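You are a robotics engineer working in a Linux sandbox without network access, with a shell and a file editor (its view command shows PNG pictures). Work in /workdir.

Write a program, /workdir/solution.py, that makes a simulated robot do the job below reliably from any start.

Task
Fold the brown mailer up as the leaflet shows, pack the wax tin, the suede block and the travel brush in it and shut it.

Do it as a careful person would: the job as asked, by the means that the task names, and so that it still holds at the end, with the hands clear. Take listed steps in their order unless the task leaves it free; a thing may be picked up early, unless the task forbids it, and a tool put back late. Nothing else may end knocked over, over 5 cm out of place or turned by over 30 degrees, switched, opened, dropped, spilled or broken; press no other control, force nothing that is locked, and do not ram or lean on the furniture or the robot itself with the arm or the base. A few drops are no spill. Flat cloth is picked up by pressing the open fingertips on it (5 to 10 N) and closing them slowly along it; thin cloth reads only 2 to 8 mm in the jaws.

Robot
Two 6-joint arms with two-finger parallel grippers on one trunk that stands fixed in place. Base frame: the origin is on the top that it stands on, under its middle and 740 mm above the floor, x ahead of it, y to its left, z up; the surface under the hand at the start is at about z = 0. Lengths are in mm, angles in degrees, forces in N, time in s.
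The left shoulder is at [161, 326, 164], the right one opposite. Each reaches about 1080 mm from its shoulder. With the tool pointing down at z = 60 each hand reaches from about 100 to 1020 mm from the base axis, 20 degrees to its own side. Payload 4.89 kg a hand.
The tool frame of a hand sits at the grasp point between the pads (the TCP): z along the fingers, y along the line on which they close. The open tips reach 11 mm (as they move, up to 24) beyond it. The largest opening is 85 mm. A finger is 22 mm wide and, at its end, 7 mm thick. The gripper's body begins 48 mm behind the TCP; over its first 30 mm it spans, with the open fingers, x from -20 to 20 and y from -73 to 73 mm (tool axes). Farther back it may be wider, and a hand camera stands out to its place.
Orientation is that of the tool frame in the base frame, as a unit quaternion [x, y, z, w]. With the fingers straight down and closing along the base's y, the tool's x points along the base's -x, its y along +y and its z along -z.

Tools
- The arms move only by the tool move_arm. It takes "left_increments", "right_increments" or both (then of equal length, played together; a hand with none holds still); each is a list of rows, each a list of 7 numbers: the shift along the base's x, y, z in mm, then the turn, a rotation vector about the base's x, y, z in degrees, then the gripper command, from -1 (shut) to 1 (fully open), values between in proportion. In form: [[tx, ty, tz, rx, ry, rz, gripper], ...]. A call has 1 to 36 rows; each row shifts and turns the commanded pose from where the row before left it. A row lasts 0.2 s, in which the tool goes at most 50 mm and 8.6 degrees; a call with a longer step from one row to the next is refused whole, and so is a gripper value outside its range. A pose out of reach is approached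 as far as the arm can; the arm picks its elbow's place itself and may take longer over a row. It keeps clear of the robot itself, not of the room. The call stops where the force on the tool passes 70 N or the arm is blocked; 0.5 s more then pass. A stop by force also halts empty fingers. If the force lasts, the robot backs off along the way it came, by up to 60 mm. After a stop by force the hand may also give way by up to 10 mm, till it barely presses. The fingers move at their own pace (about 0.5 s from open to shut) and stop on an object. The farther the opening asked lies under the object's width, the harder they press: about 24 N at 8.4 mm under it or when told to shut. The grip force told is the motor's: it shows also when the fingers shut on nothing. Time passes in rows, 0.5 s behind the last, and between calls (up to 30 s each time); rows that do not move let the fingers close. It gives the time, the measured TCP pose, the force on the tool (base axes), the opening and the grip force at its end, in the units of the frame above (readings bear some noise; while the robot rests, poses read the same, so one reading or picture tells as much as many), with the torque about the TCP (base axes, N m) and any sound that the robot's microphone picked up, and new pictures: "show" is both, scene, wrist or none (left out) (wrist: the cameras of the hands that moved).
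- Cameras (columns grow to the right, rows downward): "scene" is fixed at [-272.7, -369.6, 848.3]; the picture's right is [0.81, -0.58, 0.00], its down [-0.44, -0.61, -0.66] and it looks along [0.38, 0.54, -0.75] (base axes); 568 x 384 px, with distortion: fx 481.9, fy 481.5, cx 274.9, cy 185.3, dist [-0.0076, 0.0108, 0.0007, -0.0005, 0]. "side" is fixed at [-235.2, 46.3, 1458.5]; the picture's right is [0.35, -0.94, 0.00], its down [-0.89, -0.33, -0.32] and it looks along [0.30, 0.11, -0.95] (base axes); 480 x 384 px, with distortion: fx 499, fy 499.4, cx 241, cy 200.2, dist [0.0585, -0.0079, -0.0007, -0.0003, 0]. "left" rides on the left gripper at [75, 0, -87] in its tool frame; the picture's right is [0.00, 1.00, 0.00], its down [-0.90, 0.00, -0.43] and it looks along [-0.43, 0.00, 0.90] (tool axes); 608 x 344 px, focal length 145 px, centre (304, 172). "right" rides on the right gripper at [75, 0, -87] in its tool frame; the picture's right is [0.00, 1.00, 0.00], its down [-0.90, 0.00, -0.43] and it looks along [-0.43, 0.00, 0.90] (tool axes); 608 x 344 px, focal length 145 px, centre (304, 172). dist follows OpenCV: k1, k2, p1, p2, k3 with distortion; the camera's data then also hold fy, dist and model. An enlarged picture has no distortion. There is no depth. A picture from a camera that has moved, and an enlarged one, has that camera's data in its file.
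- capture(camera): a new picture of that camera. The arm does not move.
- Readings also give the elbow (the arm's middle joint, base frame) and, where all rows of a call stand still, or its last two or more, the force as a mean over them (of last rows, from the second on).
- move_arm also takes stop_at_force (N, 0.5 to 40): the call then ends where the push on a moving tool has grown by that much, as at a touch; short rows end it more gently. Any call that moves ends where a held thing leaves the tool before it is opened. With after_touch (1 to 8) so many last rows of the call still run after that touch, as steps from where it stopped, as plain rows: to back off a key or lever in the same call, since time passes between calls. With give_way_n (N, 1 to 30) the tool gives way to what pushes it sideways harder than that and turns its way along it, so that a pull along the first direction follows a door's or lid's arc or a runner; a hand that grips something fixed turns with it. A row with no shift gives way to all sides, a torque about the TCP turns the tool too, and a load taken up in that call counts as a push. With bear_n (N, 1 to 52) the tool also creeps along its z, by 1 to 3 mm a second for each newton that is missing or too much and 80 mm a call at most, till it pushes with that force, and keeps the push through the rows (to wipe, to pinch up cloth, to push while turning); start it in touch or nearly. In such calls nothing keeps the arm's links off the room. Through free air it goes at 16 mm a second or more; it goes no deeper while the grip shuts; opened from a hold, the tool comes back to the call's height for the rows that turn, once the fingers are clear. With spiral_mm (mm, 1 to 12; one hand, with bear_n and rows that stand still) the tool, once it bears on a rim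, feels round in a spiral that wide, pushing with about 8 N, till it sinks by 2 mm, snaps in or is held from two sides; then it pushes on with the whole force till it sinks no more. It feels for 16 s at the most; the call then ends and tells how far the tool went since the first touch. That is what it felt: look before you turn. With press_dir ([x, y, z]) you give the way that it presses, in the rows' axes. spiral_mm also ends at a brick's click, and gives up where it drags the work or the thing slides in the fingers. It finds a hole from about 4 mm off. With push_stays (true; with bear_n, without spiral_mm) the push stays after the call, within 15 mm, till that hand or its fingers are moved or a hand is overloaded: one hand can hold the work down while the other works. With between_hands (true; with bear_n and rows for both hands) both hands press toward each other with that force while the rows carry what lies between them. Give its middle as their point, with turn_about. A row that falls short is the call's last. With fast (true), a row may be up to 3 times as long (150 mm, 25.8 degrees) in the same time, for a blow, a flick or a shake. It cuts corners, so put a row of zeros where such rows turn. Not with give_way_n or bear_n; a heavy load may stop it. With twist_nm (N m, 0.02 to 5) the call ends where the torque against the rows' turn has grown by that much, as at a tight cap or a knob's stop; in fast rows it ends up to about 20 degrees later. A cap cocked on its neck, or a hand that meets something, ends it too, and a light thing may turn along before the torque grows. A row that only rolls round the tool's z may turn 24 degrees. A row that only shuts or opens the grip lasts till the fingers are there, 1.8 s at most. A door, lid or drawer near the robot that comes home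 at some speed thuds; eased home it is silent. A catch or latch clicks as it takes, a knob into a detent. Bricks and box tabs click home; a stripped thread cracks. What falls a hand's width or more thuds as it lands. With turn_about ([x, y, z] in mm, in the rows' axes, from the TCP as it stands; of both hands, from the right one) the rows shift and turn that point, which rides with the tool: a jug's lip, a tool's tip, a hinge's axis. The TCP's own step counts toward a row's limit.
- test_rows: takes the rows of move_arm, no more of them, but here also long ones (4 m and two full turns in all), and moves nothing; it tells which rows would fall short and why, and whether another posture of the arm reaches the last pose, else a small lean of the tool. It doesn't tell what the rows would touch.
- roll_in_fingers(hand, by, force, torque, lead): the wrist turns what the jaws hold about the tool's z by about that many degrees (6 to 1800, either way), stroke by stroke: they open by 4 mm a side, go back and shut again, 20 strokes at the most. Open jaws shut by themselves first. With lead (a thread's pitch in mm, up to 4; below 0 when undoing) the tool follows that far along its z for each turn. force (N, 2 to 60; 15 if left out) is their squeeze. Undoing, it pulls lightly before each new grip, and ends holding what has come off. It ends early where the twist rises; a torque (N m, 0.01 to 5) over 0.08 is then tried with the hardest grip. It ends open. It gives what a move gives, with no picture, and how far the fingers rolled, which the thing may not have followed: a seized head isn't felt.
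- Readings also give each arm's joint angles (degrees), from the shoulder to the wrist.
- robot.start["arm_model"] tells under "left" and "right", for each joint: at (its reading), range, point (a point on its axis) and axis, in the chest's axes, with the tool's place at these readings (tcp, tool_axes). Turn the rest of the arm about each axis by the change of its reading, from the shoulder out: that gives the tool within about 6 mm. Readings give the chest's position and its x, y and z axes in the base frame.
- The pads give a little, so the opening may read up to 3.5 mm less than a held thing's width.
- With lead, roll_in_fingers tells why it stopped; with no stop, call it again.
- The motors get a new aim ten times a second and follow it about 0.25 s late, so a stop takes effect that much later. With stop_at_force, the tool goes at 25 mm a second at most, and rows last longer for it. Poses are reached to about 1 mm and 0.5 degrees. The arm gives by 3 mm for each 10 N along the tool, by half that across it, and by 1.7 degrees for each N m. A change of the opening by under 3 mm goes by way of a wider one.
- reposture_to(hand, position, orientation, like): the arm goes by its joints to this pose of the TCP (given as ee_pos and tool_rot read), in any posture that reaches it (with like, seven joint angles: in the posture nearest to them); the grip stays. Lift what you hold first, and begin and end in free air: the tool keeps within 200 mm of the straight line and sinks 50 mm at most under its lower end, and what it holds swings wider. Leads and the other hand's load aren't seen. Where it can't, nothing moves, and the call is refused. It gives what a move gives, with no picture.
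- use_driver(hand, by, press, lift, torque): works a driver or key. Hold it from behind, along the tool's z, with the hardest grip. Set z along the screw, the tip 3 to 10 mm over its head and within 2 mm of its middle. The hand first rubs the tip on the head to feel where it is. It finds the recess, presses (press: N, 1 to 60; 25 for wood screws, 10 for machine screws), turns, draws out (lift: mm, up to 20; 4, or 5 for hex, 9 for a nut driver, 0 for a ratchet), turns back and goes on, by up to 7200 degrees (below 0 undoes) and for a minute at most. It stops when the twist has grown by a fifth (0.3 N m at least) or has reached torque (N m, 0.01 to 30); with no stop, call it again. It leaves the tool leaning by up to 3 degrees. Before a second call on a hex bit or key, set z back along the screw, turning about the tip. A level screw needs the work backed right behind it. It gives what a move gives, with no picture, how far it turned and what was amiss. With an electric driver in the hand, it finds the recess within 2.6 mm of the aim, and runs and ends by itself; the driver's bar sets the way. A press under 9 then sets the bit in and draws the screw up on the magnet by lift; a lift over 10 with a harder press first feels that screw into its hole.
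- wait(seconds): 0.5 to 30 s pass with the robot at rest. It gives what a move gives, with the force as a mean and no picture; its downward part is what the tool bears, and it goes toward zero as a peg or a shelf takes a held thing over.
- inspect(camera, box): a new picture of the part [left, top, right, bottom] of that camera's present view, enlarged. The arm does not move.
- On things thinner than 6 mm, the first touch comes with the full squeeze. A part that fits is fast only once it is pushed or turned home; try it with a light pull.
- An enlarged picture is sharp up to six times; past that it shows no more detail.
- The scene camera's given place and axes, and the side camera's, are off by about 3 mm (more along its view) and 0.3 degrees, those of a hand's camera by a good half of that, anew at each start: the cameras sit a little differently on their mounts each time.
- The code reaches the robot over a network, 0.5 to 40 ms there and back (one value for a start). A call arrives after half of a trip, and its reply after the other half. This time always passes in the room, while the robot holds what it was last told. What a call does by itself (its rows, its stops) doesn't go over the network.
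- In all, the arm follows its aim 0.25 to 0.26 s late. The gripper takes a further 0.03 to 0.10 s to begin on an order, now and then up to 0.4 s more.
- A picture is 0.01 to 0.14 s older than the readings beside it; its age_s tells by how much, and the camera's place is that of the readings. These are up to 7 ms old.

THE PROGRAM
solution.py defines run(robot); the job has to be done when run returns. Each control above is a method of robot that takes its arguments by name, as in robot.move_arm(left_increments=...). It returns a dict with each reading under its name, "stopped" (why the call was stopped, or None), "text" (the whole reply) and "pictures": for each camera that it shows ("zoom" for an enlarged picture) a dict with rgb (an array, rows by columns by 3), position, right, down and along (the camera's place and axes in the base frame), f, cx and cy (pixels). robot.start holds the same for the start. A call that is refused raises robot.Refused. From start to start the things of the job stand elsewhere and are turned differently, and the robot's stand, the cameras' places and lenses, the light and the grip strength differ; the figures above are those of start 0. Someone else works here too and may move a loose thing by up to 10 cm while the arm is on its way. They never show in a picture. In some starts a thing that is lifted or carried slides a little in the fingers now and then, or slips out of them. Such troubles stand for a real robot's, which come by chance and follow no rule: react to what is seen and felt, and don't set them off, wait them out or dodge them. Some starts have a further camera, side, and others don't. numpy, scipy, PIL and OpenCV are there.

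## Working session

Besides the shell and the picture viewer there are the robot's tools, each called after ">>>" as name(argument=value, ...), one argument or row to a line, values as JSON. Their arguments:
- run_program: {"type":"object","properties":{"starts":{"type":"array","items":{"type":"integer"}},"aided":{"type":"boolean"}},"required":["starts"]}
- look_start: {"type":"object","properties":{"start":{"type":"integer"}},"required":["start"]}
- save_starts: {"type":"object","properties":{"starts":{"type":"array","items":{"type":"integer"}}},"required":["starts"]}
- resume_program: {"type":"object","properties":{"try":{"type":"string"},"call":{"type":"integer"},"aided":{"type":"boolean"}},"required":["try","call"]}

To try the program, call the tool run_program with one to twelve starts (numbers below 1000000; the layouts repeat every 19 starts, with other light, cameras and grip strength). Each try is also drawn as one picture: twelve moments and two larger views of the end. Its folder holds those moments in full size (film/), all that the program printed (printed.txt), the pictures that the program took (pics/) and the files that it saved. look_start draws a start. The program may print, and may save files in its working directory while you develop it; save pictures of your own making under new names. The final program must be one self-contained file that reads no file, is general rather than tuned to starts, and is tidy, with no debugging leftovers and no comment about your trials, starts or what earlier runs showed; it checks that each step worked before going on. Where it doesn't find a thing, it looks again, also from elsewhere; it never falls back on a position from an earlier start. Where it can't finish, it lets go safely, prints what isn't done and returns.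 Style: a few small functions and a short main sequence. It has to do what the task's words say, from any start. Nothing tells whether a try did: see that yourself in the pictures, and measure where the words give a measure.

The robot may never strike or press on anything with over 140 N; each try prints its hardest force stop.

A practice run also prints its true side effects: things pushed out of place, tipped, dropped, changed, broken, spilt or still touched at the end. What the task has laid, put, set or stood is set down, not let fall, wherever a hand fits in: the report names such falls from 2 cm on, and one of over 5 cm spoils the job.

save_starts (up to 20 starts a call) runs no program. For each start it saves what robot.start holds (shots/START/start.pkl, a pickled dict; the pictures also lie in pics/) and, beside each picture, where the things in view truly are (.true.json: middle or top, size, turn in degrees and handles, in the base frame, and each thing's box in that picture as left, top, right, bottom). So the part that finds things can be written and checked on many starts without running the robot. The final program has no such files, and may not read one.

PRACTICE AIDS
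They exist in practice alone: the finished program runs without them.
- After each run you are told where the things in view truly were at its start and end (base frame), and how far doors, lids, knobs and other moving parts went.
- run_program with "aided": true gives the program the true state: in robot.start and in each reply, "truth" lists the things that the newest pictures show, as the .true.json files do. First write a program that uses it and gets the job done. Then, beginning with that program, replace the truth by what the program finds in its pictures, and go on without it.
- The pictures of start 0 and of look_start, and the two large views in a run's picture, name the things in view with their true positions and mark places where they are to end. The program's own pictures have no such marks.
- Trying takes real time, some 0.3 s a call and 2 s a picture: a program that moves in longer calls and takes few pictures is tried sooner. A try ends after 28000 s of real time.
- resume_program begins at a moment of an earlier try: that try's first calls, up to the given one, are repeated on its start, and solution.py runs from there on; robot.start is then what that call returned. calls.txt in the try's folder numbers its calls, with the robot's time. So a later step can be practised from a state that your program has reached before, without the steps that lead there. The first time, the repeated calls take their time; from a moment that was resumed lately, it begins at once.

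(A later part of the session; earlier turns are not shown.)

>>> run_program(
  starts=[1007,1012,1013,1014,1015,1016,1017,1018,1019,1022,1023,1027],
  aided=false,
)

```text
start 1007: the program ran to its end; ended at 579 s after 313 calls; force stops 0; side effects: none; picture: runs/061_start1007/film.png
truly, at the start (base frame, mm): brown mailer middle [52.0, 166.0, 1.0], turned -126.0 degrees; wax tin middle [133.0, -148.0, 9.0], turned -144.0 degrees; brown mailer inside top [55.0, 164.0, 2.0], turned -126.0 degrees; suede block middle [291.0, 280.0, 8.0], turned -93.0 degrees; travel brush middle [379.0, -31.0, 11.0], turned 124.0 degrees; mailer leaflet middle [517.0, 552.0, 133.0], turned -87.0 degrees; brown mailer tuck flap middle [240.0, 29.0, 1.0], turned to -0.0 degrees (shut 90.0, open 0.0); brown mailer left lid wing middle [239.0, 154.0, 1.0], turned to 0.0 degrees (shut 90.0, open 0.0); brown mailer lid middle [179.0, 73.0, 1.0], turned to -0.0 degrees (shut 90.0, open 0.0); brown mailer left back ear middle [176.0, 205.0, 1.0], turned to 0.0 degrees (shut 90.0, open 0.0); brown mailer right lid wing middle [120.0, -8.0, 1.0], turned to 0.0 degrees (shut 90.0, open 0.0)
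truly, at the end (base frame, mm): brown mailer middle [253.0, -19.0, 1.0], turned -86.0 degrees; wax tin middle [241.0, -44.0, 11.0], turned 101.0 degrees; brown mailer inside top [257.0, -19.0, 2.0], turned -86.0 degrees; suede block middle [287.0, -34.0, 10.0], turned -86.0 degrees; travel brush middle [258.0, 12.0, 13.0], turned -177.0 degrees; brown mailer left wall top middle [247.0, 64.0, 63.0], turned to 84.8 degrees (shut 90.0, open 0.0); brown mailer right wall top middle [258.0, -103.0, 63.0], turned to 82.8 degrees (shut 90.0, open 0.0); brown mailer left back ear middle [275.0, 66.0, 31.0], turned to 89.4 degrees (shut 90.0, open 0.0); brown mailer right back ear middle [286.0, -101.0, 31.0], turned to 89.4 degrees (shut 90.0, open 0.0); brown mailer left lid wing middle [250.0, 57.0, 38.0], turned to 92.6 degrees (shut 90.0, open 0.0); brown mailer right lid wing middle [260.0, -95.0, 38.0], turned to 92.5 degrees (shut 90.0, open 0.0); brown mailer left outer wall middle [247.0, 67.0, 32.0], turned to 89.6 degrees (shut 90.0, open 0.0); brown mailer left inner wall middle [248.0, 61.0, 33.0], turned to 94.5 degrees (shut 90.0, open 0.0); brown mailer right outer wall middle [258.0, -105.0, 32.0], turned to 89.6 degrees (shut 90.0, open 0.0); brown mailer right inner wall middle [258.0, -100.0, 33.0], turned to 96.5 degrees (shut 90.0, open 0.0); brown mailer left front ear middle [219.0, 62.0, 31.0], turned to 89.4 degrees (shut 90.0, open 0.0)
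truly, parts that move: brown mailer tuck flap turns from 90 (shut) to 0 (open) degrees: -0 at the start, -0 to 109.8 on the way, 86.1 at the end; brown mailer left lid wing turns from 90 (shut) to 0 (open) degrees: 0 at the start, 0 to 172 on the way, 92.6 at the end; brown mailer lid turns from 90 (shut) to 0 (open) degrees: -0 at the start, -75.2 to 93.3 on the way, 93.3 at the end; brown mailer left back ear turns from 90 (shut) to 0 (open) degrees: 0 at the start, -27.4 to 150 on the way, 89.4 at the end; brown mailer right lid wing turns from 90 (shut) to 0 (open) degrees: 0 at the start, 0 to 172 on the way, 92.5 at the end; brown mailer back wall turns from 90 (shut) to 0 (open) degrees: -0 at the start, -0.1 to 149.1 on the way, 89.1 at the end; brown mailer left outer wall turns from 90 (shut) to 0 (open) degrees: -0 at the start, -0.1 to 90.4 on the way, 89.6 at the end; brown mailer left wall top turns from 90 (shut) to 0 (open) degrees: -0 at the start, -0 to 88.1 on the way, 84.8 at the end
The mailer is folded, packed and shut.

start 1012: the program ran to its end; ended at 591 s after 320 calls; force stops 0; side effects: none; picture: runs/061_start1012/film.png
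truly, at the start (base frame, mm): brown mailer middle [108.0, 169.0, 1.0], turned -99.0 degrees; wax tin middle [139.0, -119.0, 9.0], turned 87.0 degrees; brown mailer inside top [112.0, 168.0, 2.0], turned -99.0 degrees; suede block middle [280.0, 325.0, 8.0], turned 92.0 degrees; travel brush middle [302.0, -36.0, 11.0], turned -74.0 degrees; mailer leaflet middle [477.0, 597.0, 133.0], turned -73.0 degrees; brown mailer tuck flap middle [338.0, 131.0, 1.0], turned to -0.0 degrees (shut 90.0, open 0.0); brown mailer lid middle [264.0, 143.0, 1.0], turned to -0.0 degrees (shut 90.0, open 0.0); brown mailer right lid wing middle [248.0, 44.0, 1.0], turned to 0.0 degrees (shut 90.0, open 0.0); brown mailer left lid wing middle [281.0, 242.0, 1.0], turned to 0.0 degrees (shut 90.0, open 0.0); brown mailer back wall middle [187.0, 156.0, 1.0], turned to -0.0 degrees (shut 90.0, open 0.0); brown mailer right back ear middle [168.0, 53.0, 1.0], turned to 0.0 degrees (shut 90.0, open 0.0); brown mailer left back ear middle [202.0, 259.0, 1.0], turned to 0.0 degrees (shut 90.0, open 0.0); brown mailer left inner wall middle [138.0, 349.0, 1.0], turned to -0.0 degrees (shut 90.0, open 0.0)
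truly, at the end (base frame, mm): brown mailer middle [243.0, -14.0, 1.0], turned -90.0 degrees; wax tin middle [228.0, -45.0, 11.0], turned -7.0 degrees; brown mailer inside top [247.0, -14.0, 2.0], turned -90.0 degrees; suede block middle [271.0, -29.0, 10.0], turned -90.0 degrees; travel brush middle [243.0, 17.0, 13.0], turned -180.0 degrees; brown mailer left wall top middle [244.0, 70.0, 63.0], turned to 85.2 degrees (shut 90.0, open 0.0); brown mailer right wall top middle [243.0, -98.0, 63.0], turned to 82.0 degrees (shut 90.0, open 0.0); brown mailer left back ear middle [271.0, 70.0, 30.0], turned to 89.4 degrees (shut 90.0, open 0.0); brown mailer left lid wing middle [246.0, 63.0, 38.0], turned to 92.6 degrees (shut 90.0, open 0.0); brown mailer right back ear middle [271.0, -97.0, 30.0], turned to 89.4 degrees (shut 90.0, open 0.0); brown mailer left outer wall middle [244.0, 72.0, 32.0], turned to 89.6 degrees (shut 90.0, open 0.0); brown mailer right lid wing middle [245.0, -90.0, 38.0], turned to 92.7 degrees (shut 90.0, open 0.0); brown mailer left inner wall middle [244.0, 67.0, 33.0], turned to 94.1 degrees (shut 90.0, open 0.0); brown mailer right outer wall middle [243.0, -100.0, 32.0], turned to 89.6 degrees (shut 90.0, open 0.0); brown mailer right inner wall middle [243.0, -95.0, 33.0], turned to 97.3 degrees (shut 90.0, open 0.0); brown mailer left front ear middle [215.0, 70.0, 31.0], turned to 89.4 degrees (shut 90.0, open 0.0)
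truly, parts that move: brown mailer tuck flap turns from 90 (shut) to 0 (open) degrees: -0 at the start, -0 to 108 on the way, 86.4 at the end; brown mailer lid turns from 90 (shut) to 0 (open) degrees: -0 at the start, -75.1 to 93 on the way, 93 at the end; brown mailer right lid wing turns from 90 (shut) to 0 (open) degrees: 0 at the start, 0 to 172 on the way, 92.7 at the end; brown mailer left lid wing turns from 90 (shut) to 0 (open) degrees: 0 at the start, 0 to 172 on the way, 92.6 at the end; brown mailer back wall turns from 90 (shut) to 0 (open) degrees: -0 at the start, -0.1 to 148.9 on the way, 89.5 at the end; brown mailer right back ear turns from 90 (shut) to 0 (open) degrees: 0 at the start, -26.9 to 148.9 on the way, 89.4 at the end; brown mailer left back ear turns from 90 (shut) to 0 (open) degrees: 0 at the start, -26.9 to 148.2 on the way, 89.4 at the end; brown mailer left inner wall turns from 90 (shut) to 0 (open) degrees: -0 at the start, -0.2 to 125.2 on the way, 94.1 at the end
The mailer is folded, packed and shut.

start 1013: the program ran to its end; ended at 599 s after 320 calls; force stops 0; side effects: none; picture: runs/061_start1013/film.png
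truly, at the start (base frame, mm): brown mailer middle [163.0, -5.0, 1.0], turned -83.0 degrees; wax tin middle [376.0, -194.0, 9.0], turned -117.0 degrees; brown mailer inside top [167.0, -5.0, 2.0], turned -83.0 degrees; suede block middle [61.0, 273.0, 8.0], turned -143.0 degrees; travel brush middle [38.0, -258.0, 11.0], turned -72.0 degrees; brown mailer tuck flap middle [395.0, 24.0, 1.0], turned to -0.0 degrees (shut 90.0, open 0.0); brown mailer lid middle [320.0, 14.0, 1.0], turned to -0.0 degrees (shut 90.0, open 0.0); brown mailer left lid wing middle [308.0, 114.0, 1.0], turned to 0.0 degrees (shut 90.0, open 0.0); brown mailer right lid wing middle [333.0, -86.0, 1.0], turned to 0.0 degrees (shut 90.0, open 0.0); brown mailer back wall middle [242.0, 4.0, 1.0], turned to -0.0 degrees (shut 90.0, open 0.0); brown mailer left back ear middle [228.0, 108.0, 1.0], turned to 0.0 degrees (shut 90.0, open 0.0)
truly, at the end (base frame, mm): brown mailer middle [247.0, -27.0, 1.0], turned -88.0 degrees; wax tin middle [235.0, -52.0, 11.0], turned 152.0 degrees; brown mailer inside top [251.0, -26.0, 2.0], turned -88.0 degrees; suede block middle [279.0, -42.0, 10.0], turned 92.0 degrees; travel brush middle [250.0, 4.0, 13.0], turned -179.0 degrees; brown mailer left wall top middle [244.0, 57.0, 63.0], turned to 84.9 degrees (shut 90.0, open 0.0); brown mailer right wall top middle [249.0, -110.0, 63.0], turned to 83.5 degrees (shut 90.0, open 0.0); brown mailer left back ear middle [272.0, 58.0, 31.0], turned to 89.4 degrees (shut 90.0, open 0.0); brown mailer left lid wing middle [247.0, 50.0, 40.0], turned to 92.5 degrees (shut 90.0, open 0.0); brown mailer right back ear middle [277.0, -109.0, 31.0], turned to 89.4 degrees (shut 90.0, open 0.0); brown mailer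 left outer wall middle [244.0, 59.0, 32.0], turned to 89.6 degrees (shut 90.0, open 0.0); brown mailer right lid wing middle [251.0, -103.0, 40.0], turned to 92.1 degrees (shut 90.0, open 0.0); brown mailer left inner wall middle [244.0, 54.0, 33.0], turned to 94.4 degrees (shut 90.0, open 0.0); brown mailer right outer wall middle [249.0, -113.0, 32.0], turned to 89.6 degrees (shut 90.0, open 0.0); brown mailer right inner wall middle [249.0, -107.0, 33.0], turned to 95.8 degrees (shut 90.0, open 0.0); brown mailer left front ear middle [216.0, 56.0, 31.0], turned to 89.4 degrees (shut 90.0, open 0.0)
truly, parts that move: brown mailer tuck flap turns from 90 (shut) to 0 (open) degrees: -0 at the start, -0 to 107.5 on the way, 87.2 at the end; brown mailer lid turns from 90 (shut) to 0 (open) degrees: -0 at the start, -73.8 to 92.2 on the way, 92.1 at the end; brown mailer left lid wing turns from 90 (shut) to 0 (open) degrees: 0 at the start, 0 to 172 on the way, 92.5 at the end; brown mailer right lid wing turns from 90 (shut) to 0 (open) degrees: 0 at the start, 0 to 172 on the way, 92.1 at the end; brown mailer back wall turns from 90 (shut) to 0 (open) degrees: -0 at the start, -0.1 to 148.1 on the way, 88.3 at the end; brown mailer left back ear turns from 90 (shut) to 0 (open) degrees: 0 at the start, -24.6 to 148.2 on the way, 89.4 at the end; brown mailer right back ear turns from 90 (shut) to 0 (open) degrees: 0 at the start, -24.6 to 148 on the way, 89.4 at the end; brown mailer right wall top turns from 90 (shut) to 0 (open) degrees: -0 at the start, -0 to 88.3 on the way, 83.5 at the end
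The mailer is folded, packed and shut.

start 1014: the program ran to its end; ended at 598 s after 323 calls; force stops 0; side effects: none; picture: runs/061_start1014/film.png
truly, at the start (base frame, mm): brown mailer middle [145.0, 49.0, 1.0], turned -99.0 degrees; wax tin middle [158.0, -215.0, 9.0], turned 175.0 degrees; brown mailer inside top [149.0, 48.0, 2.0], turned -99.0 degrees; suede block middle [83.0, 279.0, 8.0], turned 0.0 degrees; travel brush middle [4.0, -167.0, 11.0], turned 9.0 degrees; mailer leaflet middle [500.0, 378.0, 133.0], turned -103.0 degrees; brown mailer tuck flap middle [375.0, 12.0, 1.0], turned to -0.0 degrees (shut 90.0, open 0.0); brown mailer right lid wing middle [286.0, -75.0, 1.0], turned to 0.0 degrees (shut 90.0, open 0.0); brown mailer lid middle [301.0, 24.0, 1.0], turned to -0.0 degrees (shut 90.0, open 0.0)
truly, at the end (base frame, mm): brown mailer middle [247.0, -20.0, 1.0], turned -89.0 degrees; wax tin middle [236.0, -39.0, 11.0], turned -96.0 degrees; suede block middle [275.0, -33.0, 10.0], turned -89.0 degrees; travel brush middle [249.0, 11.0, 13.0], turned 3.0 degrees; brown mailer left wall top middle [245.0, 64.0, 63.0], turned to 85.0 degrees (shut 90.0, open 0.0); brown mailer right wall top middle [249.0, -104.0, 63.0], turned to 82.7 degrees (shut 90.0, open 0.0); brown mailer left back ear middle [273.0, 64.0, 31.0], turned to 89.4 degrees (shut 90.0, open 0.0); brown mailer left lid wing middle [248.0, 56.0, 38.0], turned to 92.7 degrees (shut 90.0, open 0.0); brown mailer left outer wall middle [245.0, 66.0, 32.0], turned to 89.6 degrees (shut 90.0, open 0.0); brown mailer right lid wing middle [252.0, -96.0, 38.0], turned to 92.2 degrees (shut 90.0, open 0.0); brown mailer left inner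 wall middle [245.0, 61.0, 33.0], turned to 94.3 degrees (shut 90.0, open 0.0); brown mailer right outer wall middle [249.0, -106.0, 32.0], turned to 89.6 degrees (shut 90.0, open 0.0); brown mailer right inner wall middle [249.0, -101.0, 33.0], turned to 96.6 degrees (shut 90.0, open 0.0); brown mailer right front ear middle [221.0, -104.0, 31.0], turned to 89.4 degrees (shut 90.0, open 0.0); brown mailer lid middle [250.0, -20.0, 61.0], turned to 93.9 degrees (shut 90.0, open 0.0); brown mailer back wall middle [296.0, -19.0, 32.0], turned to 88.6 degrees (shut 90.0, open 0.0)
truly, parts that move: brown mailer tuck flap turns from 90 (shut) to 0 (open) degrees: -0 at the start, -0 to 106.4 on the way, 85.4 at the end; brown mailer right lid wing turns from 90 (shut) to 0 (open) degrees: 0 at the start, 0 to 172 on the way, 92.2 at the end; brown mailer lid turns from 90 (shut) to 0 (open) degrees: -0 at the start, -74.3 to 94.7 on the way, 93.9 at the end; brown mailer left back ear turns from 90 (shut) to 0 (open) degrees: 0 at the start, -27.3 to 150.5 on the way, 89.4 at the end; brown mailer left lid wing turns from 90 (shut) to 0 (open) degrees: 0 at the start, 0 to 172 on the way, 92.7 at the end; brown mailer right back ear turns from 90 (shut) to 0 (open) degrees: 0 at the start, -27.3 to 147.8 on the way, 89.4 at the end; brown mailer left outer wall turns from 90 (shut) to 0 (open) degrees: -0 at the start, -0 to 90.4 on the way, 89.6 at the end; brown mailer left wall top turns from 90 (shut) to 0 (open) degrees: -0 at the start, -0 to 88 on the way, 85 at the end
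The mailer is folded, packed and shut.

start 1015: the program ran to its end; ended at 667 s after 356 calls; force stops 0; side effects: none; picture: runs/061_start1015/film.png
truly, at the start (base frame, mm): brown mailer middle [98.0, -184.0, 1.0], turned -65.0 degrees; wax tin middle [195.0, -340.0, 11.0], turned -7.0 degrees; brown mailer inside top [101.0, -182.0, 2.0], turned -65.0 degrees; suede block middle [241.0, 96.0, 8.0], turned 160.0 degrees; travel brush middle [358.0, -335.0, 11.0], turned 175.0 degrees; brown mailer tuck flap middle [310.0, -87.0, 1.0], turned to -0.0 degrees (shut 90.0, open 0.0); brown mailer lid middle [241.0, -118.0, 1.0], turned to -0.0 degrees (shut 90.0, open 0.0); brown mailer right lid wing middle [284.0, -209.0, 1.0], turned to 0.0 degrees (shut 90.0, open 0.0); brown mailer left lid wing middle [200.0, -26.0, 1.0], turned to 0.0 degrees (shut 90.0, open 0.0); mailer leaflet middle [521.0, 217.0, 133.0], turned -77.0 degrees; brown mailer back wall middle [170.0, -151.0, 1.0], turned to 0.0 degrees (shut 90.0, open 0.0); brown mailer right back ear middle [212.0, -246.0, 1.0], turned to 0.0 degrees (shut 90.0, open 0.0); brown mailer left back ear middle [125.0, -56.0, 1.0], turned to 0.0 degrees (shut 90.0, open 0.0); brown mailer right inner wall middle [174.0, -350.0, 1.0], turned to 0.0 degrees (shut 90.0, open 0.0); brown mailer right wall top middle [161.0, -320.0, 1.0], turned to -0.0 degrees (shut 90.0, open 0.0); brown mailer right outer wall middle [147.0, -290.0, 1.0], turned to -0.0 degrees (shut 90.0, open 0.0)
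truly, at the end (base frame, mm): brown mailer middle [228.0, -24.0, 1.0], turned -91.0 degrees; brown mailer inside top [232.0, -24.0, 2.0], turned -91.0 degrees; suede block middle [257.0, -38.0, 10.0], turned -92.0 degrees; travel brush middle [235.0, 7.0, 13.0], turned 179.0 degrees; brown mailer left wall top middle [231.0, 60.0, 63.0], turned to 87.1 degrees (shut 90.0, open 0.0); brown mailer right wall top middle [226.0, -108.0, 63.0], turned to 87.7 degrees (shut 90.0, open 0.0); brown mailer left back ear middle [257.0, 59.0, 30.0], turned to 89.4 degrees (shut 90.0, open 0.0); brown mailer right back ear middle [253.0, -108.0, 30.0], turned to 89.4 degrees (shut 90.0, open 0.0); brown mailer left lid wing middle [231.0, 52.0, 38.0], turned to 92.9 degrees (shut 90.0, open 0.0); brown mailer right lid wing middle [227.0, -100.0, 38.0], turned to 92.3 degrees (shut 90.0, open 0.0); brown mailer left outer wall middle [231.0, 62.0, 32.0], turned to 89.6 degrees (shut 90.0, open 0.0); brown mailer left inner wall middle [231.0, 57.0, 33.0], turned to 92.2 degrees (shut 90.0, open 0.0); brown mailer right outer wall middle [226.0, -110.0, 32.0], turned to 89.6 degrees (shut 90.0, open 0.0); brown mailer right inner wall middle [226.0, -105.0, 33.0], turned to 91.6 degrees (shut 90.0, open 0.0); brown mailer left front ear middle [201.0, 61.0, 32.0], turned to 89.4 degrees (shut 90.0, open 0.0); brown mailer right front ear middle [197.0, -107.0, 32.0], turned to 89.4 degrees (shut 90.0, open 0.0)
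truly, parts that move: brown mailer tuck flap turns from 90 (shut) to 0 (open) degrees: -0 at the start, -0 to 109.1 on the way, 88.3 at the end; brown mailer lid turns from 90 (shut) to 0 (open) degrees: -0 at the start, -71.6 to 91.3 on the way, 91.2 at the end; brown mailer right lid wing turns from 90 (shut) to 0 (open) degrees: 0 at the start, 0 to 172 on the way, 92.3 at the end; brown mailer left lid wing turns from 90 (shut) to 0 (open) degrees: 0 at the start, 0 to 172 on the way, 92.9 at the end; brown mailer back wall turns from 90 (shut) to 0 (open) degrees: 0 at the start, -0.1 to 147 on the way, 91.2 at the end; brown mailer right back ear turns from 90 (shut) to 0 (open) degrees: 0 at the start, -21.3 to 147.5 on the way, 89.4 at the end; brown mailer left back ear turns from 90 (shut) to 0 (open) degrees: 0 at the start, -21.3 to 151.5 on the way, 89.4 at the end; brown mailer right inner wall turns from 90 (shut) to 0 (open) degrees: 0 at the start, 0 to 112.5 on the way, 91.6 at the end
The mailer is folded, packed and shut.

start 1016: the program ran to its end; ended at 593 s after 310 calls; force stops 0; side effects: none; picture: runs/061_start1016/film.png
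truly, at the start (base frame, mm): brown mailer middle [154.0, -21.0, 1.0], turned -60.0 degrees; wax tin middle [171.0, -174.0, 11.0], turned 70.0 degrees; brown mailer inside top [157.0, -19.0, 2.0], turned -60.0 degrees; suede block middle [160.0, 335.0, 8.0], turned -14.0 degrees; travel brush middle [172.0, -293.0, 11.0], turned 63.0 degrees; brown mailer tuck flap middle [355.0, 97.0, 1.0], turned to -0.0 degrees (shut 90.0, open 0.0); mailer leaflet middle [487.0, 422.0, 133.0], turned -104.0 degrees; brown mailer lid middle [290.0, 59.0, 1.0], turned to -0.0 degrees (shut 90.0, open 0.0); brown mailer right lid wing middle [341.0, -27.0, 1.0], turned to 0.0 degrees (shut 90.0, open 0.0); brown mailer left lid wing middle [239.0, 146.0, 1.0], turned to 0.0 degrees (shut 90.0, open 0.0); brown mailer back wall middle [222.0, 19.0, 1.0], turned to -0.0 degrees (shut 90.0, open 0.0); brown mailer right back ear middle [274.0, -72.0, 1.0], turned to 0.0 degrees (shut 90.0, open 0.0); brown mailer left back ear middle [168.0, 109.0, 1.0], turned to 0.0 degrees (shut 90.0, open 0.0)
truly, at the end (base frame, mm): brown mailer middle [252.0, -27.0, 1.0], turned -87.0 degrees; wax tin middle [238.0, -51.0, 11.0], turned 162.0 degrees; brown mailer inside top [256.0, -26.0, 2.0], turned -87.0 degrees; suede block middle [285.0, -39.0, 10.0], turned 94.0 degrees; travel brush middle [253.0, 5.0, 13.0], turned 2.0 degrees; brown mailer right wall top middle [257.0, -110.0, 63.0], turned to 84.2 degrees (shut 90.0, open 0.0); brown mailer left wall top middle [247.0, 57.0, 63.0], turned to 85.4 degrees (shut 90.0, open 0.0); brown mailer right back ear middle [285.0, -108.0, 31.0], turned to 89.4 degrees (shut 90.0, open 0.0); brown mailer right lid wing middle [259.0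, -103.0, 39.0], turned to 92.4 degrees (shut 90.0, open 0.0); brown mailer left back ear middle [275.0, 59.0, 31.0], turned to 89.4 degrees (shut 90.0, open 0.0); brown mailer left lid wing middle [250.0, 50.0, 39.0], turned to 93.0 degrees (shut 90.0, open 0.0); brown mailer right outer wall middle [257.0, -112.0, 32.0], turned to 89.6 degrees (shut 90.0, open 0.0); brown mailer right inner wall middle [257.0, -107.0, 33.0], turned to 95.1 degrees (shut 90.0, open 0.0); brown mailer left outer wall middle [247.0, 59.0, 32.0], turned to 89.6 degrees (shut 90.0, open 0.0); brown mailer left inner wall middle [247.0, 54.0, 33.0], turned to 93.9 degrees (shut 90.0, open 0.0); brown mailer right front ear middle [228.0, -112.0, 31.0], turned to 89.4 degrees (shut 90.0, open 0.0)
truly, parts that move: brown mailer tuck flap turns from 90 (shut) to 0 (open) degrees: -0 at the start, -0 to 109.8 on the way, 86.8 at the end; brown mailer lid turns from 90 (shut) to 0 (open) degrees: -0 at the start, -75 to 92.6 on the way, 92.5 at the end; brown mailer right lid wing turns from 90 (shut) to 0 (open) degrees: 0 at the start, 0 to 172 on the way, 92.4 at the end; brown mailer left lid wing turns from 90 (shut) to 0 (open) degrees: 0 at the start, 0 to 172 on the way, 93 at the end; brown mailer back wall turns from 90 (shut) to 0 (open) degrees: -0 at the start, -0.1 to 150.1 on the way, 88.4 at the end; brown mailer right back ear turns from 90 (shut) to 0 (open) degrees: 0 at the start, -27.7 to 146.3 on the way, 89.4 at the end; brown mailer left back ear turns from 90 (shut) to 0 (open) degrees: 0 at the start, -27.7 to 148.9 on the way, 89.4 at the end; brown mailer right inner wall turns from 90 (shut) to 0 (open) degrees: 0 at the start, 0 to 125.5 on the way, 95.1 at the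 end
The mailer is folded, packed and shut.

start 1017: the program ran to its end; ended at 566 s after 309 calls; force stops 0; side effects: none; picture: runs/061_start1017/film.png
truly, at the start (base frame, mm): brown mailer middle [200.0, 42.0, 1.0], turned -90.0 degrees; wax tin middle [120.0, -162.0, 9.0], turned -101.0 degrees; brown mailer inside top [204.0, 42.0, 2.0], turned -90.0 degrees; suede block middle [181.0, 374.0, 8.0], turned 127.0 degrees; travel brush middle [28.0, -180.0, 11.0], turned -127.0 degrees; mailer leaflet middle [475.0, 472.0, 133.0], turned -90.0 degrees; brown mailer right lid wing middle [358.0, -58.0, 1.0], turned to 0.0 degrees (shut 90.0, open 0.0); brown mailer tuck flap middle [433.0, 42.0, 1.0], turned to -0.0 degrees (shut 90.0, open 0.0); brown mailer lid middle [358.0, 42.0, 1.0], turned to -0.0 degrees (shut 90.0, open 0.0); brown mailer right back ear middle [277.0, -62.0, 1.0], turned to 0.0 degrees (shut 90.0, open 0.0); brown mailer back wall middle [279.0, 42.0, 1.0], turned to -0.0 degrees (shut 90.0, open 0.0); brown mailer left lid wing middle [358.0, 143.0, 1.0], turned to 0.0 degrees (shut 90.0, open 0.0); brown mailer right outer wall middle [200.0, -75.0, 1.0], turned to -0.0 degrees (shut 90.0, open 0.0); brown mailer right wall top middle [200.0, -108.0, 1.0], turned to -0.0 degrees (shut 90.0, open 0.0); brown mailer right inner wall middle [200.0, -141.0, 1.0], turned to -0.0 degrees (shut 90.0, open 0.0); brown mailer left back ear middle [278.0, 147.0, 1.0], turned to 0.0 degrees (shut 90.0, open 0.0)
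truly, at the end (base frame, mm): brown mailer middle [247.0, -21.0, 1.0], turned -88.0 degrees; wax tin middle [234.0, -46.0, 11.0], turned 80.0 degrees; brown mailer inside top [251.0, -21.0, 2.0], turned -88.0 degrees; suede block middle [279.0, -36.0, 10.0], turned -88.0 degrees; travel brush middle [250.0, 8.0, 13.0], turned -177.0 degrees; brown mailer left wall top middle [245.0, 62.0, 63.0], turned to 85.3 degrees (shut 90.0, open 0.0); brown mailer right wall top middle [250.0, -105.0, 63.0], turned to 84.8 degrees (shut 90.0, open 0.0); brown mailer left back ear middle [272.0, 63.0, 30.0], turned to 89.4 degrees (shut 90.0, open 0.0); brown mailer left lid wing middle [247.0, 55.0, 38.0], turned to 92.4 degrees (shut 90.0, open 0.0); brown mailer right back ear middle [278.0, -104.0, 30.0], turned to 89.4 degrees (shut 90.0, open 0.0); brown mailer left outer wall middle [244.0, 65.0, 32.0], turned to 89.6 degrees (shut 90.0, open 0.0); brown mailer right lid wing middle [252.0, -98.0, 38.0], turned to 92.4 degrees (shut 90.0, open 0.0); brown mailer left inner wall middle [245.0, 59.0, 33.0], turned to 94.0 degrees (shut 90.0, open 0.0); brown mailer right outer wall middle [251.0, -107.0, 32.0], turned to 89.6 degrees (shut 90.0, open 0.0); brown mailer right inner wall middle [250.0, -102.0, 33.0], turned to 94.6 degrees (shut 90.0, open 0.0); brown mailer left front ear middle [216.0, 61.0, 31.0], turned to 89.4 degrees (shut 90.0, open 0.0)
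truly, parts that move: brown mailer right lid wing turns from 90 (shut) to 0 (open) degrees: 0 at the start, 0 to 172 on the way, 92.4 at the end; brown mailer tuck flap turns from 90 (shut) to 0 (open) degrees: -0 at the start, -0 to 110.8 on the way, 86.6 at the end; brown mailer lid turns from 90 (shut) to 0 (open) degrees: -0 at the start, -73.5 to 92.9 on the way, 92.8 at the end; brown mailer right back ear turns from 90 (shut) to 0 (open) degrees: 0 at the start, -26.4 to 147.6 on the way, 89.4 at the end; brown mailer back wall turns from 90 (shut) to 0 (open) degrees: -0 at the start, -0.1 to 148.7 on the way, 89.6 at the end; brown mailer left lid wing turns from 90 (shut) to 0 (open) degrees: 0 at the start, 0 to 172 on the way, 92.4 at the end; brown mailer right outer wall turns from 90 (shut) to 0 (open) degrees: -0 at the start, -0 to 90.4 on the way, 89.6 at the end; brown mailer right wall top turns from 90 (shut) to 0 (open) degrees: -0 at the start, -0 to 88.4 on the way, 84.8 at the end
The mailer is folded, packed and shut.

start 1018: the program ran to its end; ended at 660 s after 361 calls; force stops 0; side effects: none; picture: runs/061_start1018/film.png
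truly, at the start (base frame, mm): brown mailer middle [222.0, -91.0, 1.0], turned 87.0 degrees; wax tin middle [122.0, 287.0, 9.0], turned 106.0 degrees; brown mailer inside top [218.0, -90.0, 2.0], turned 87.0 degrees; suede block middle [248.0, -439.0, 8.0], turned 70.0 degrees; travel brush middle [22.0, 124.0, 11.0], turned 173.0 degrees; brown mailer right front ear middle [305.0, 10.0, 1.0], turned to -0.0 degrees (shut 90.0, open 0.0); brown mailer front wall middle [301.0, -94.0, 1.0], turned to -0.0 degrees (shut 90.0, open 0.0); brown mailer right wall top middle [230.0, 60.0, 1.0], turned to -0.0 degrees (shut 90.0, open 0.0)
truly, at the end (base frame, mm): brown mailer middle [250.0, -10.0, 1.0], turned -87.0 degrees; wax tin middle [236.0, -42.0, 11.0], turned -87.0 degrees; brown mailer inside top [254.0, -10.0, 2.0], turned -87.0 degrees; travel brush middle [250.0, 21.0, 13.0], turned -179.0 degrees; brown mailer right wall top middle [254.0, -94.0, 63.0], turned to 87.7 degrees (shut 90.0, open 0.0); brown mailer left wall top middle [246.0, 74.0, 63.0], turned to 86.8 degrees (shut 90.0, open 0.0); brown mailer right back ear middle [281.0, -92.0, 30.0], turned to 89.4 degrees (shut 90.0, open 0.0); brown mailer right lid wing middle [254.0, -86.0, 38.0], turned to 92.4 degrees (shut 90.0, open 0.0); brown mailer left back ear middle [273.0, 75.0, 30.0], turned to 89.4 degrees (shut 90.0, open 0.0); brown mailer right outer wall middle [254.0, -96.0, 32.0], turned to 89.6 degrees (shut 90.0, open 0.0); brown mailer left lid wing middle [247.0, 66.0, 38.0], turned to 92.8 degrees (shut 90.0, open 0.0); brown mailer right inner wall middle [254.0, -91.0, 33.0], turned to 91.6 degrees (shut 90.0, open 0.0); brown mailer left outer wall middle [246.0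, 76.0, 32.0], turned to 89.6 degrees (shut 90.0, open 0.0); brown mailer left inner wall middle [246.0, 71.0, 33.0], turned to 92.6 degrees (shut 90.0, open 0.0); brown mailer right front ear middle [226.0, -95.0, 31.0], turned to 89.4 degrees (shut 90.0, open 0.0); brown mailer left front ear middle [218.0, 72.0, 31.0], turned to 89.4 degrees (shut 90.0, open 0.0)
truly, parts that move: brown mailer right front ear turns from 90 (shut) to 0 (open) degrees: -0 at the start, -27.7 to 92.6 on the way, 89.4 at the end; brown mailer front wall turns from 90 (shut) to 0 (open) degrees: -0 at the start, -0 to 150.3 on the way, 88.5 at the end; brown mailer right wall top turns from 90 (shut) to 0 (open) degrees: -0 at the start, -0 to 90.9 on the way, 87.7 at the end; brown mailer left front ear turns from 90 (shut) to 0 (open) degrees: -0 at the start, -27.7 to 93.8 on the way, 89.4 at the end; brown mailer left outer wall turns from 90 (shut) to 0 (open) degrees: -0 at the start, -0 to 90.4 on the way, 89.6 at the end; brown mailer right inner wall turns from 90 (shut) to 0 (open) degrees: -0 at the start, -0.2 to 125.6 on the way, 91.6 at the end; brown mailer left wall top turns from 90 (shut) to 0 (open) degrees: -0 at the start, -0 to 89.2 on the way, 86.8 at the end; brown mailer left inner wall turns from 90 (shut) to 0 (open) degrees: -0 at the start, -0.1 to 125 on the way, 92.6 at the end
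The mailer is folded, packed and shut.

start 1019: the program ran to its end; ended at 629 s after 328 calls; force stops 0; side effects: none; picture: runs/061_start1019/film.png
truly, at the start (base frame, mm): brown mailer middle [184.0, 44.0, 1.0], turned -92.0 degrees; wax tin middle [62.0, -213.0, 9.0], turned 104.0 degrees; brown mailer inside top [188.0, 43.0, 2.0], turned -92.0 degrees; suede block middle [199.0, 245.0, 10.0], turned 164.0 degrees; travel brush middle [187.0, -145.0, 13.0], turned 49.0 degrees; brown mailer left lid wing middle [345.0, 139.0, 1.0], turned to 0.0 degrees (shut 90.0, open 0.0); mailer leaflet middle [445.0, 458.0, 133.0], turned -94.0 degrees; brown mailer tuck flap middle [417.0, 36.0, 1.0], turned to -0.0 degrees (shut 90.0, open 0.0); brown mailer lid middle [342.0, 38.0, 1.0], turned to -0.0 degrees (shut 90.0, open 0.0); brown mailer left back ear middle [265.0, 145.0, 1.0], turned to 0.0 degrees (shut 90.0, open 0.0); brown mailer back wall middle [263.0, 41.0, 1.0], turned to -0.0 degrees (shut 90.0, open 0.0); brown mailer right lid wing middle [339.0, -62.0, 1.0], turned to 0.0 degrees (shut 90.0, open 0.0); brown mailer left inner wall middle [190.0, 226.0, 1.0], turned to -0.0 degrees (shut 90.0, open 0.0); brown mailer left wall top middle [189.0, 194.0, 1.0], turned to -0.0 degrees (shut 90.0, open 0.0); brown mailer left outer wall middle [188.0, 161.0, 1.0], turned to -0.0 degrees (shut 90.0, open 0.0); brown mailer right back ear middle [258.0, -63.0, 1.0], turned to 0.0 degrees (shut 90.0, open 0.0)
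truly, at the end (base frame, mm): brown mailer middle [250.0, -21.0, 1.0], turned -88.0 degrees; wax tin middle [238.0, -45.0, 11.0], turned -153.0 degrees; brown mailer inside top [254.0, -21.0, 2.0], turned -88.0 degrees; suede block middle [284.0, -34.0, 10.0], turned 90.0 degrees; travel brush middle [256.0, 11.0, 13.0], turned 1.0 degrees; brown mailer left wall top middle [248.0, 62.0, 63.0], turned to 84.8 degrees (shut 90.0, open 0.0); brown mailer right wall top middle [253.0, -105.0, 63.0], turned to 82.9 degrees (shut 90.0, open 0.0); brown mailer left back ear middle [275.0, 63.0, 30.0], turned to 89.4 degrees (shut 90.0, open 0.0); brown mailer right back ear middle [280.0, -104.0, 30.0], turned to 89.4 degrees (shut 90.0, open 0.0); brown mailer left lid wing middle [250.0, 55.0, 38.0], turned to 92.5 degrees (shut 90.0, open 0.0); brown mailer right lid wing middle [254.0, -98.0, 38.0], turned to 92.3 degrees (shut 90.0, open 0.0); brown mailer left outer wall middle [248.0, 65.0, 32.0], turned to 89.6 degrees (shut 90.0, open 0.0); brown mailer left inner wall middle [248.0, 59.0, 33.0], turned to 94.5 degrees (shut 90.0, open 0.0); brown mailer right outer wall middle [253.0, -107.0, 32.0], turned to 89.6 degrees (shut 90.0, open 0.0); brown mailer right inner wall middle [252.0, -102.0, 33.0], turned to 96.3 degrees (shut 90.0, open 0.0); brown mailer left front ear middle [219.0, 61.0, 31.0], turned to 89.4 degrees (shut 90.0, open 0.0)
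truly, parts that move: brown mailer left lid wing turns from 90 (shut) to 0 (open) degrees: 0 at the start, 0 to 172 on the way, 92.5 at the end; brown mailer tuck flap turns from 90 (shut) to 0 (open) degrees: -0 at the start, -0 to 110.7 on the way, 87 at the end; brown mailer lid turns from 90 (shut) to 0 (open) degrees: -0 at the start, -75.9 to 92.5 on the way, 92.4 at the end; brown mailer left back ear turns from 90 (shut) to 0 (open) degrees: 0 at the start, -27.7 to 149.2 on the way, 89.4 at the end; brown mailer back wall turns from 90 (shut) to 0 (open) degrees: -0 at the start, -0.1 to 149.2 on the way, 89.7 at the end; brown mailer right lid wing turns from 90 (shut) to 0 (open) degrees: 0 at the start, 0 to 172 on the way, 92.3 at the end; brown mailer left inner wall turns from 90 (shut) to 0 (open) degrees: -0 at the start, -0.1 to 125.3 on the way, 94.5 at the end; brown mailer left wall top turns from 90 (shut) to 0 (open) degrees: -0 at the start, -0.2 to 88 on the way, 84.8 at the end
The mailer is folded, packed and shut.

start 1022: the program ran to its end; ended at 823 s after 425 calls; force stops 0; side effects: none; picture: runs/061_start1022/film.png
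truly, at the start (base frame, mm): brown mailer middle [102.0, -136.0, 1.0], turned 89.0 degrees; wax tin middle [225.0, 109.0, 9.0], turned -31.0 degrees; brown mailer inside top [98.0, -136.0, 2.0], turned 89.0 degrees; suede block middle [264.0, -401.0, 8.0], turned -141.0 degrees; travel brush middle [34.0, 151.0, 11.0], turned -175.0 degrees
truly, at the end (base frame, mm): brown mailer middle [244.0, -17.0, 1.0], turned -93.0 degrees; wax tin middle [227.0, -39.0, 11.0], turned 114.0 degrees; brown mailer inside top [248.0, -18.0, 2.0], turned -93.0 degrees; suede block middle [274.0, -47.0, 10.0], turned -89.0 degrees; travel brush middle [253.0, 15.0, 13.0], turned 176.0 degrees; brown mailer right wall top middle [239.0, -101.0, 63.0], turned to 82.8 degrees (shut 90.0, open 0.0); brown mailer left wall top middle [249.0, 66.0, 63.0], turned to 84.4 degrees (shut 90.0, open 0.0); brown mailer right back ear middle [269.0, -103.0, 32.0], turned to 89.4 degrees (shut 90.0, open 0.0); brown mailer right lid wing middle [246.0, -94.0, 38.0], turned to 92.3 degrees (shut 90.0, open 0.0); brown mailer right outer wall middle [239.0, -103.0, 32.0], turned to 89.5 degrees (shut 90.0, open 0.0); brown mailer right inner wall middle [239.0, -98.0, 33.0], turned to 96.5 degrees (shut 90.0, open 0.0); brown mailer left back ear middle [279.0, 64.0, 32.0], turned to 89.4 degrees (shut 90.0, open 0.0); brown mailer left lid wing middle [256.0, 58.0, 38.0], turned to 92.5 degrees (shut 90.0, open 0.0); brown mailer left outer wall middle [249.0, 68.0, 32.0], turned to 89.5 degrees (shut 90.0, open 0.0); brown mailer left inner wall middle [249.0, 63.0, 33.0], turned to 94.9 degrees (shut 90.0, open 0.0); brown mailer lid middle [250.0, -18.0, 61.0], turned to 97.3 degrees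 (shut 90.0, open 0.0)
truly, parts that move: brown mailer front wall turns from 90 (shut) to 0 (open) degrees: 0 at the start, 0 to 148.4 on the way, 82.2 at the end; brown mailer left front ear turns from 90 (shut) to 0 (open) degrees: -0 at the start, -25.3 to 92.4 on the way, 89.4 at the end; brown mailer right front ear turns from 90 (shut) to 0 (open) degrees: -0 at the start, -25.3 to 95.1 on the way, 89.4 at the end; brown mailer right inner wall turns from 90 (shut) to 0 (open) degrees: -0 at the start, -0.2 to 125.7 on the way, 96.5 at the end; brown mailer left outer wall turns from 90 (shut) to 0 (open) degrees: -0 at the start, -0 to 90.4 on the way, 89.5 at the end; brown mailer right outer wall turns from 90 (shut) to 0 (open) degrees: -0 at the start, -0 to 90.4 on the way, 89.5 at the end; brown mailer right wall top turns from 90 (shut) to 0 (open) degrees: -0 at the start, -0 to 88.1 on the way, 82.8 at the end; brown mailer left wall top turns from 90 (shut) to 0 (open) degrees: -0 at the start, -0 to 88.1 on the way, 84.4 at the end
Not done: shutting it (the tuck crease stands at 72 instead of 90 degrees).

start 1023: the program ran to its end; ended at 777 s after 399 calls; force stops 0; side effects: none; picture: runs/061_start1023/film.png
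truly, at the start (base frame, mm): brown mailer middle [39.0, -176.0, 1.0], turned 107.0 degrees; wax tin middle [5.0, 141.0, 9.0], turned 75.0 degrees; brown mailer inside top [35.0, -177.0, 2.0], turned 107.0 degrees; suede block middle [179.0, -364.0, 8.0], turned -18.0 degrees; travel brush middle [118.0, 247.0, 11.0], turned -10.0 degrees; brown mailer front wall middle [115.0, -153.0, 1.0], turned to 0.0 degrees (shut 90.0, open 0.0); brown mailer right front ear middle [84.0, -53.0, 1.0], turned to -0.0 degrees (shut 90.0, open 0.0)
truly, at the end (base frame, mm): brown mailer middle [217.0, -12.0, 1.0], turned -90.0 degrees; wax tin middle [205.0, -39.0, 11.0], turned 12.0 degrees; brown mailer inside top [221.0, -12.0, 2.0], turned -90.0 degrees; suede block middle [245.0, -27.0, 10.0], turned 90.0 degrees; travel brush middle [221.0, 18.0, 13.0], turned -178.0 degrees; brown mailer left wall top middle [217.0, 71.0, 63.0], turned to 86.8 degrees (shut 90.0, open 0.0); brown mailer right wall top middle [217.0, -96.0, 63.0], turned to 85.5 degrees (shut 90.0, open 0.0); brown mailer left back ear middle [245.0, 71.0, 31.0], turned to 89.4 degrees (shut 90.0, open 0.0); brown mailer left lid wing middle [219.0, 64.0, 38.0], turned to 92.5 degrees (shut 90.0, open 0.0); brown mailer left outer wall middle [217.0, 74.0, 32.0], turned to 89.6 degrees (shut 90.0, open 0.0); brown mailer left inner wall middle [217.0, 68.0, 33.0], turned to 92.5 degrees (shut 90.0, open 0.0); brown mailer right lid wing middle [219.0, -89.0, 38.0], turned to 92.6 degrees (shut 90.0, open 0.0); brown mailer right outer wall middle [217.0, -98.0, 32.0], turned to 89.6 degrees (shut 90.0, open 0.0); brown mailer right inner wall middle [217.0, -93.0, 33.0], turned to 93.8 degrees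 (shut 90.0, open 0.0); brown mailer left front ear middle [189.0, 71.0, 31.0], turned to 89.4 degrees (shut 90.0, open 0.0); brown mailer right front ear middle [189.0, -96.0, 31.0], turned to 89.4 degrees (shut 90.0, open 0.0)
truly, parts that move: brown mailer front wall turns from 90 (shut) to 0 (open) degrees: 0 at the start, 0 to 148.4 on the way, 88.5 at the end; brown mailer right front ear turns from 90 (shut) to 0 (open) degrees: -0 at the start, -25.4 to 94.7 on the way, 89.4 at the end; brown mailer left front ear turns from 90 (shut) to 0 (open) degrees: -0 at the start, -25.4 to 92.1 on the way, 89.4 at the end; brown mailer left outer wall turns from 90 (shut) to 0 (open) degrees: -0 at the start, -0.1 to 90.4 on the way, 89.6 at the end; brown mailer left wall top turns from 90 (shut) to 0 (open) degrees: -0 at the start, -0 to 89.4 on the way, 86.8 at the end; brown mailer left inner wall turns from 90 (shut) to 0 (open) degrees: -0 at the start, -0 to 125.2 on the way, 92.5 at the end; brown mailer right outer wall turns from 90 (shut) to 0 (open) degrees: -0 at the start, -0 to 90.4 on the way, 89.6 at the end; brown mailer right inner wall turns from 90 (shut) to 0 (open) degrees: -0 at the start, -0.1 to 125.8 on the way, 93.8 at the end
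The mailer is folded, packed and shut.

start 1027: the program ran to its end; ended at 577 s after 319 calls; force stops 1, the hardest at 70 N; side effects: none; picture: runs/061_start1027/film.png
truly, at the start (base frame, mm): brown mailer middle [132.0, 63.0, 1.0], turned -86.0 degrees; wax tin middle [81.0, -286.0, 9.0], turned -180.0 degrees; brown mailer inside top [136.0, 63.0, 2.0], turned -86.0 degrees; suede block middle [24.0, 269.0, 8.0], turned 140.0 degrees; travel brush middle [289.0, -278.0, 11.0], turned 122.0 degrees; mailer leaflet middle [493.0, 354.0, 133.0], turned -77.0 degrees; brown mailer tuck flap middle [365.0, 80.0, 1.0], turned to -0.0 degrees (shut 90.0, open 0.0); brown mailer left lid wing middle [283.0, 175.0, 1.0], turned to 0.0 degrees (shut 90.0, open 0.0); brown mailer lid middle [290.0, 74.0, 1.0], turned to -0.0 degrees (shut 90.0, open 0.0)
truly, at the end (base frame, mm): brown mailer middle [250.0, -28.0, 1.0], turned -89.0 degrees; brown mailer inside top [254.0, -28.0, 2.0], turned -89.0 degrees; suede block middle [281.0, -43.0, 10.0], turned 91.0 degrees; brown mailer left wall top middle [248.0, 56.0, 63.0], turned to 85.5 degrees (shut 90.0, open 0.0); brown mailer right wall top middle [251.0, -112.0, 63.0], turned to 81.0 degrees (shut 90.0, open 0.0); brown mailer left lid wing middle [247.0, 48.0, 44.0], turned to 92.6 degrees (shut 90.0, open 0.0); brown mailer left back ear middle [276.0, 56.0, 30.0], turned to 89.4 degrees (shut 90.0, open 0.0); brown mailer right lid wing middle [249.0, -105.0, 44.0], turned to 92.3 degrees (shut 90.0, open 0.0); brown mailer right back ear middle [278.0, -111.0, 30.0], turned to 89.4 degrees (shut 90.0, open 0.0); brown mailer left outer wall middle [248.0, 58.0,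 32.0], turned to 89.6 degrees (shut 90.0, open 0.0); brown mailer left inner wall middle [249.0, 53.0, 33.0], turned to 93.8 degrees (shut 90.0, open 0.0); brown mailer right outer wall middle [251.0, -114.0, 32.0], turned to 89.6 degrees (shut 90.0, open 0.0); brown mailer right inner wall middle [251.0, -109.0, 34.0], turned to 98.3 degrees (shut 90.0, open 0.0); brown mailer left front ear middle [220.0, 55.0, 31.0], turned to 89.4 degrees (shut 90.0, open 0.0); brown mailer lid middle [250.0, -28.0, 67.0], turned to 85.4 degrees (shut 90.0, open 0.0); brown mailer right front ear middle [223.0, -112.0, 31.0], turned to 89.4 degrees (shut 90.0, open 0.0)
truly, parts that move: brown mailer tuck flap turns from 90 (shut) to 0 (open) degrees: -0 at the start, -0 to 112.4 on the way, 93.7 at the end; brown mailer left lid wing turns from 90 (shut) to 0 (open) degrees: 0 at the start, 0 to 172 on the way, 92.6 at the end; brown mailer lid turns from 90 (shut) to 0 (open) degrees: -0 at the start, -72.4 to 85.4 on the way, 85.4 at the end; brown mailer left back ear turns from 90 (shut) to 0 (open) degrees: 0 at the start, -23.4 to 145 on the way, 89.4 at the end; brown mailer back wall turns from 90 (shut) to 0 (open) degrees: -0 at the start, -0.1 to 147.7 on the way, 90.4 at the end; brown mailer right lid wing turns from 90 (shut) to 0 (open) degrees: 0 at the start, 0 to 172 on the way, 92.3 at the end; brown mailer right back ear turns from 90 (shut) to 0 (open) degrees: 0 at the start, -23.4 to 147.6 on the way, 89.4 at the end; brown mailer right inner wall turns from 90 (shut) to 0 (open) degrees: -0 at the start, -0.1 to 125.7 on the way, 98.3 at the end
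The mailer is folded, packed and shut.
```

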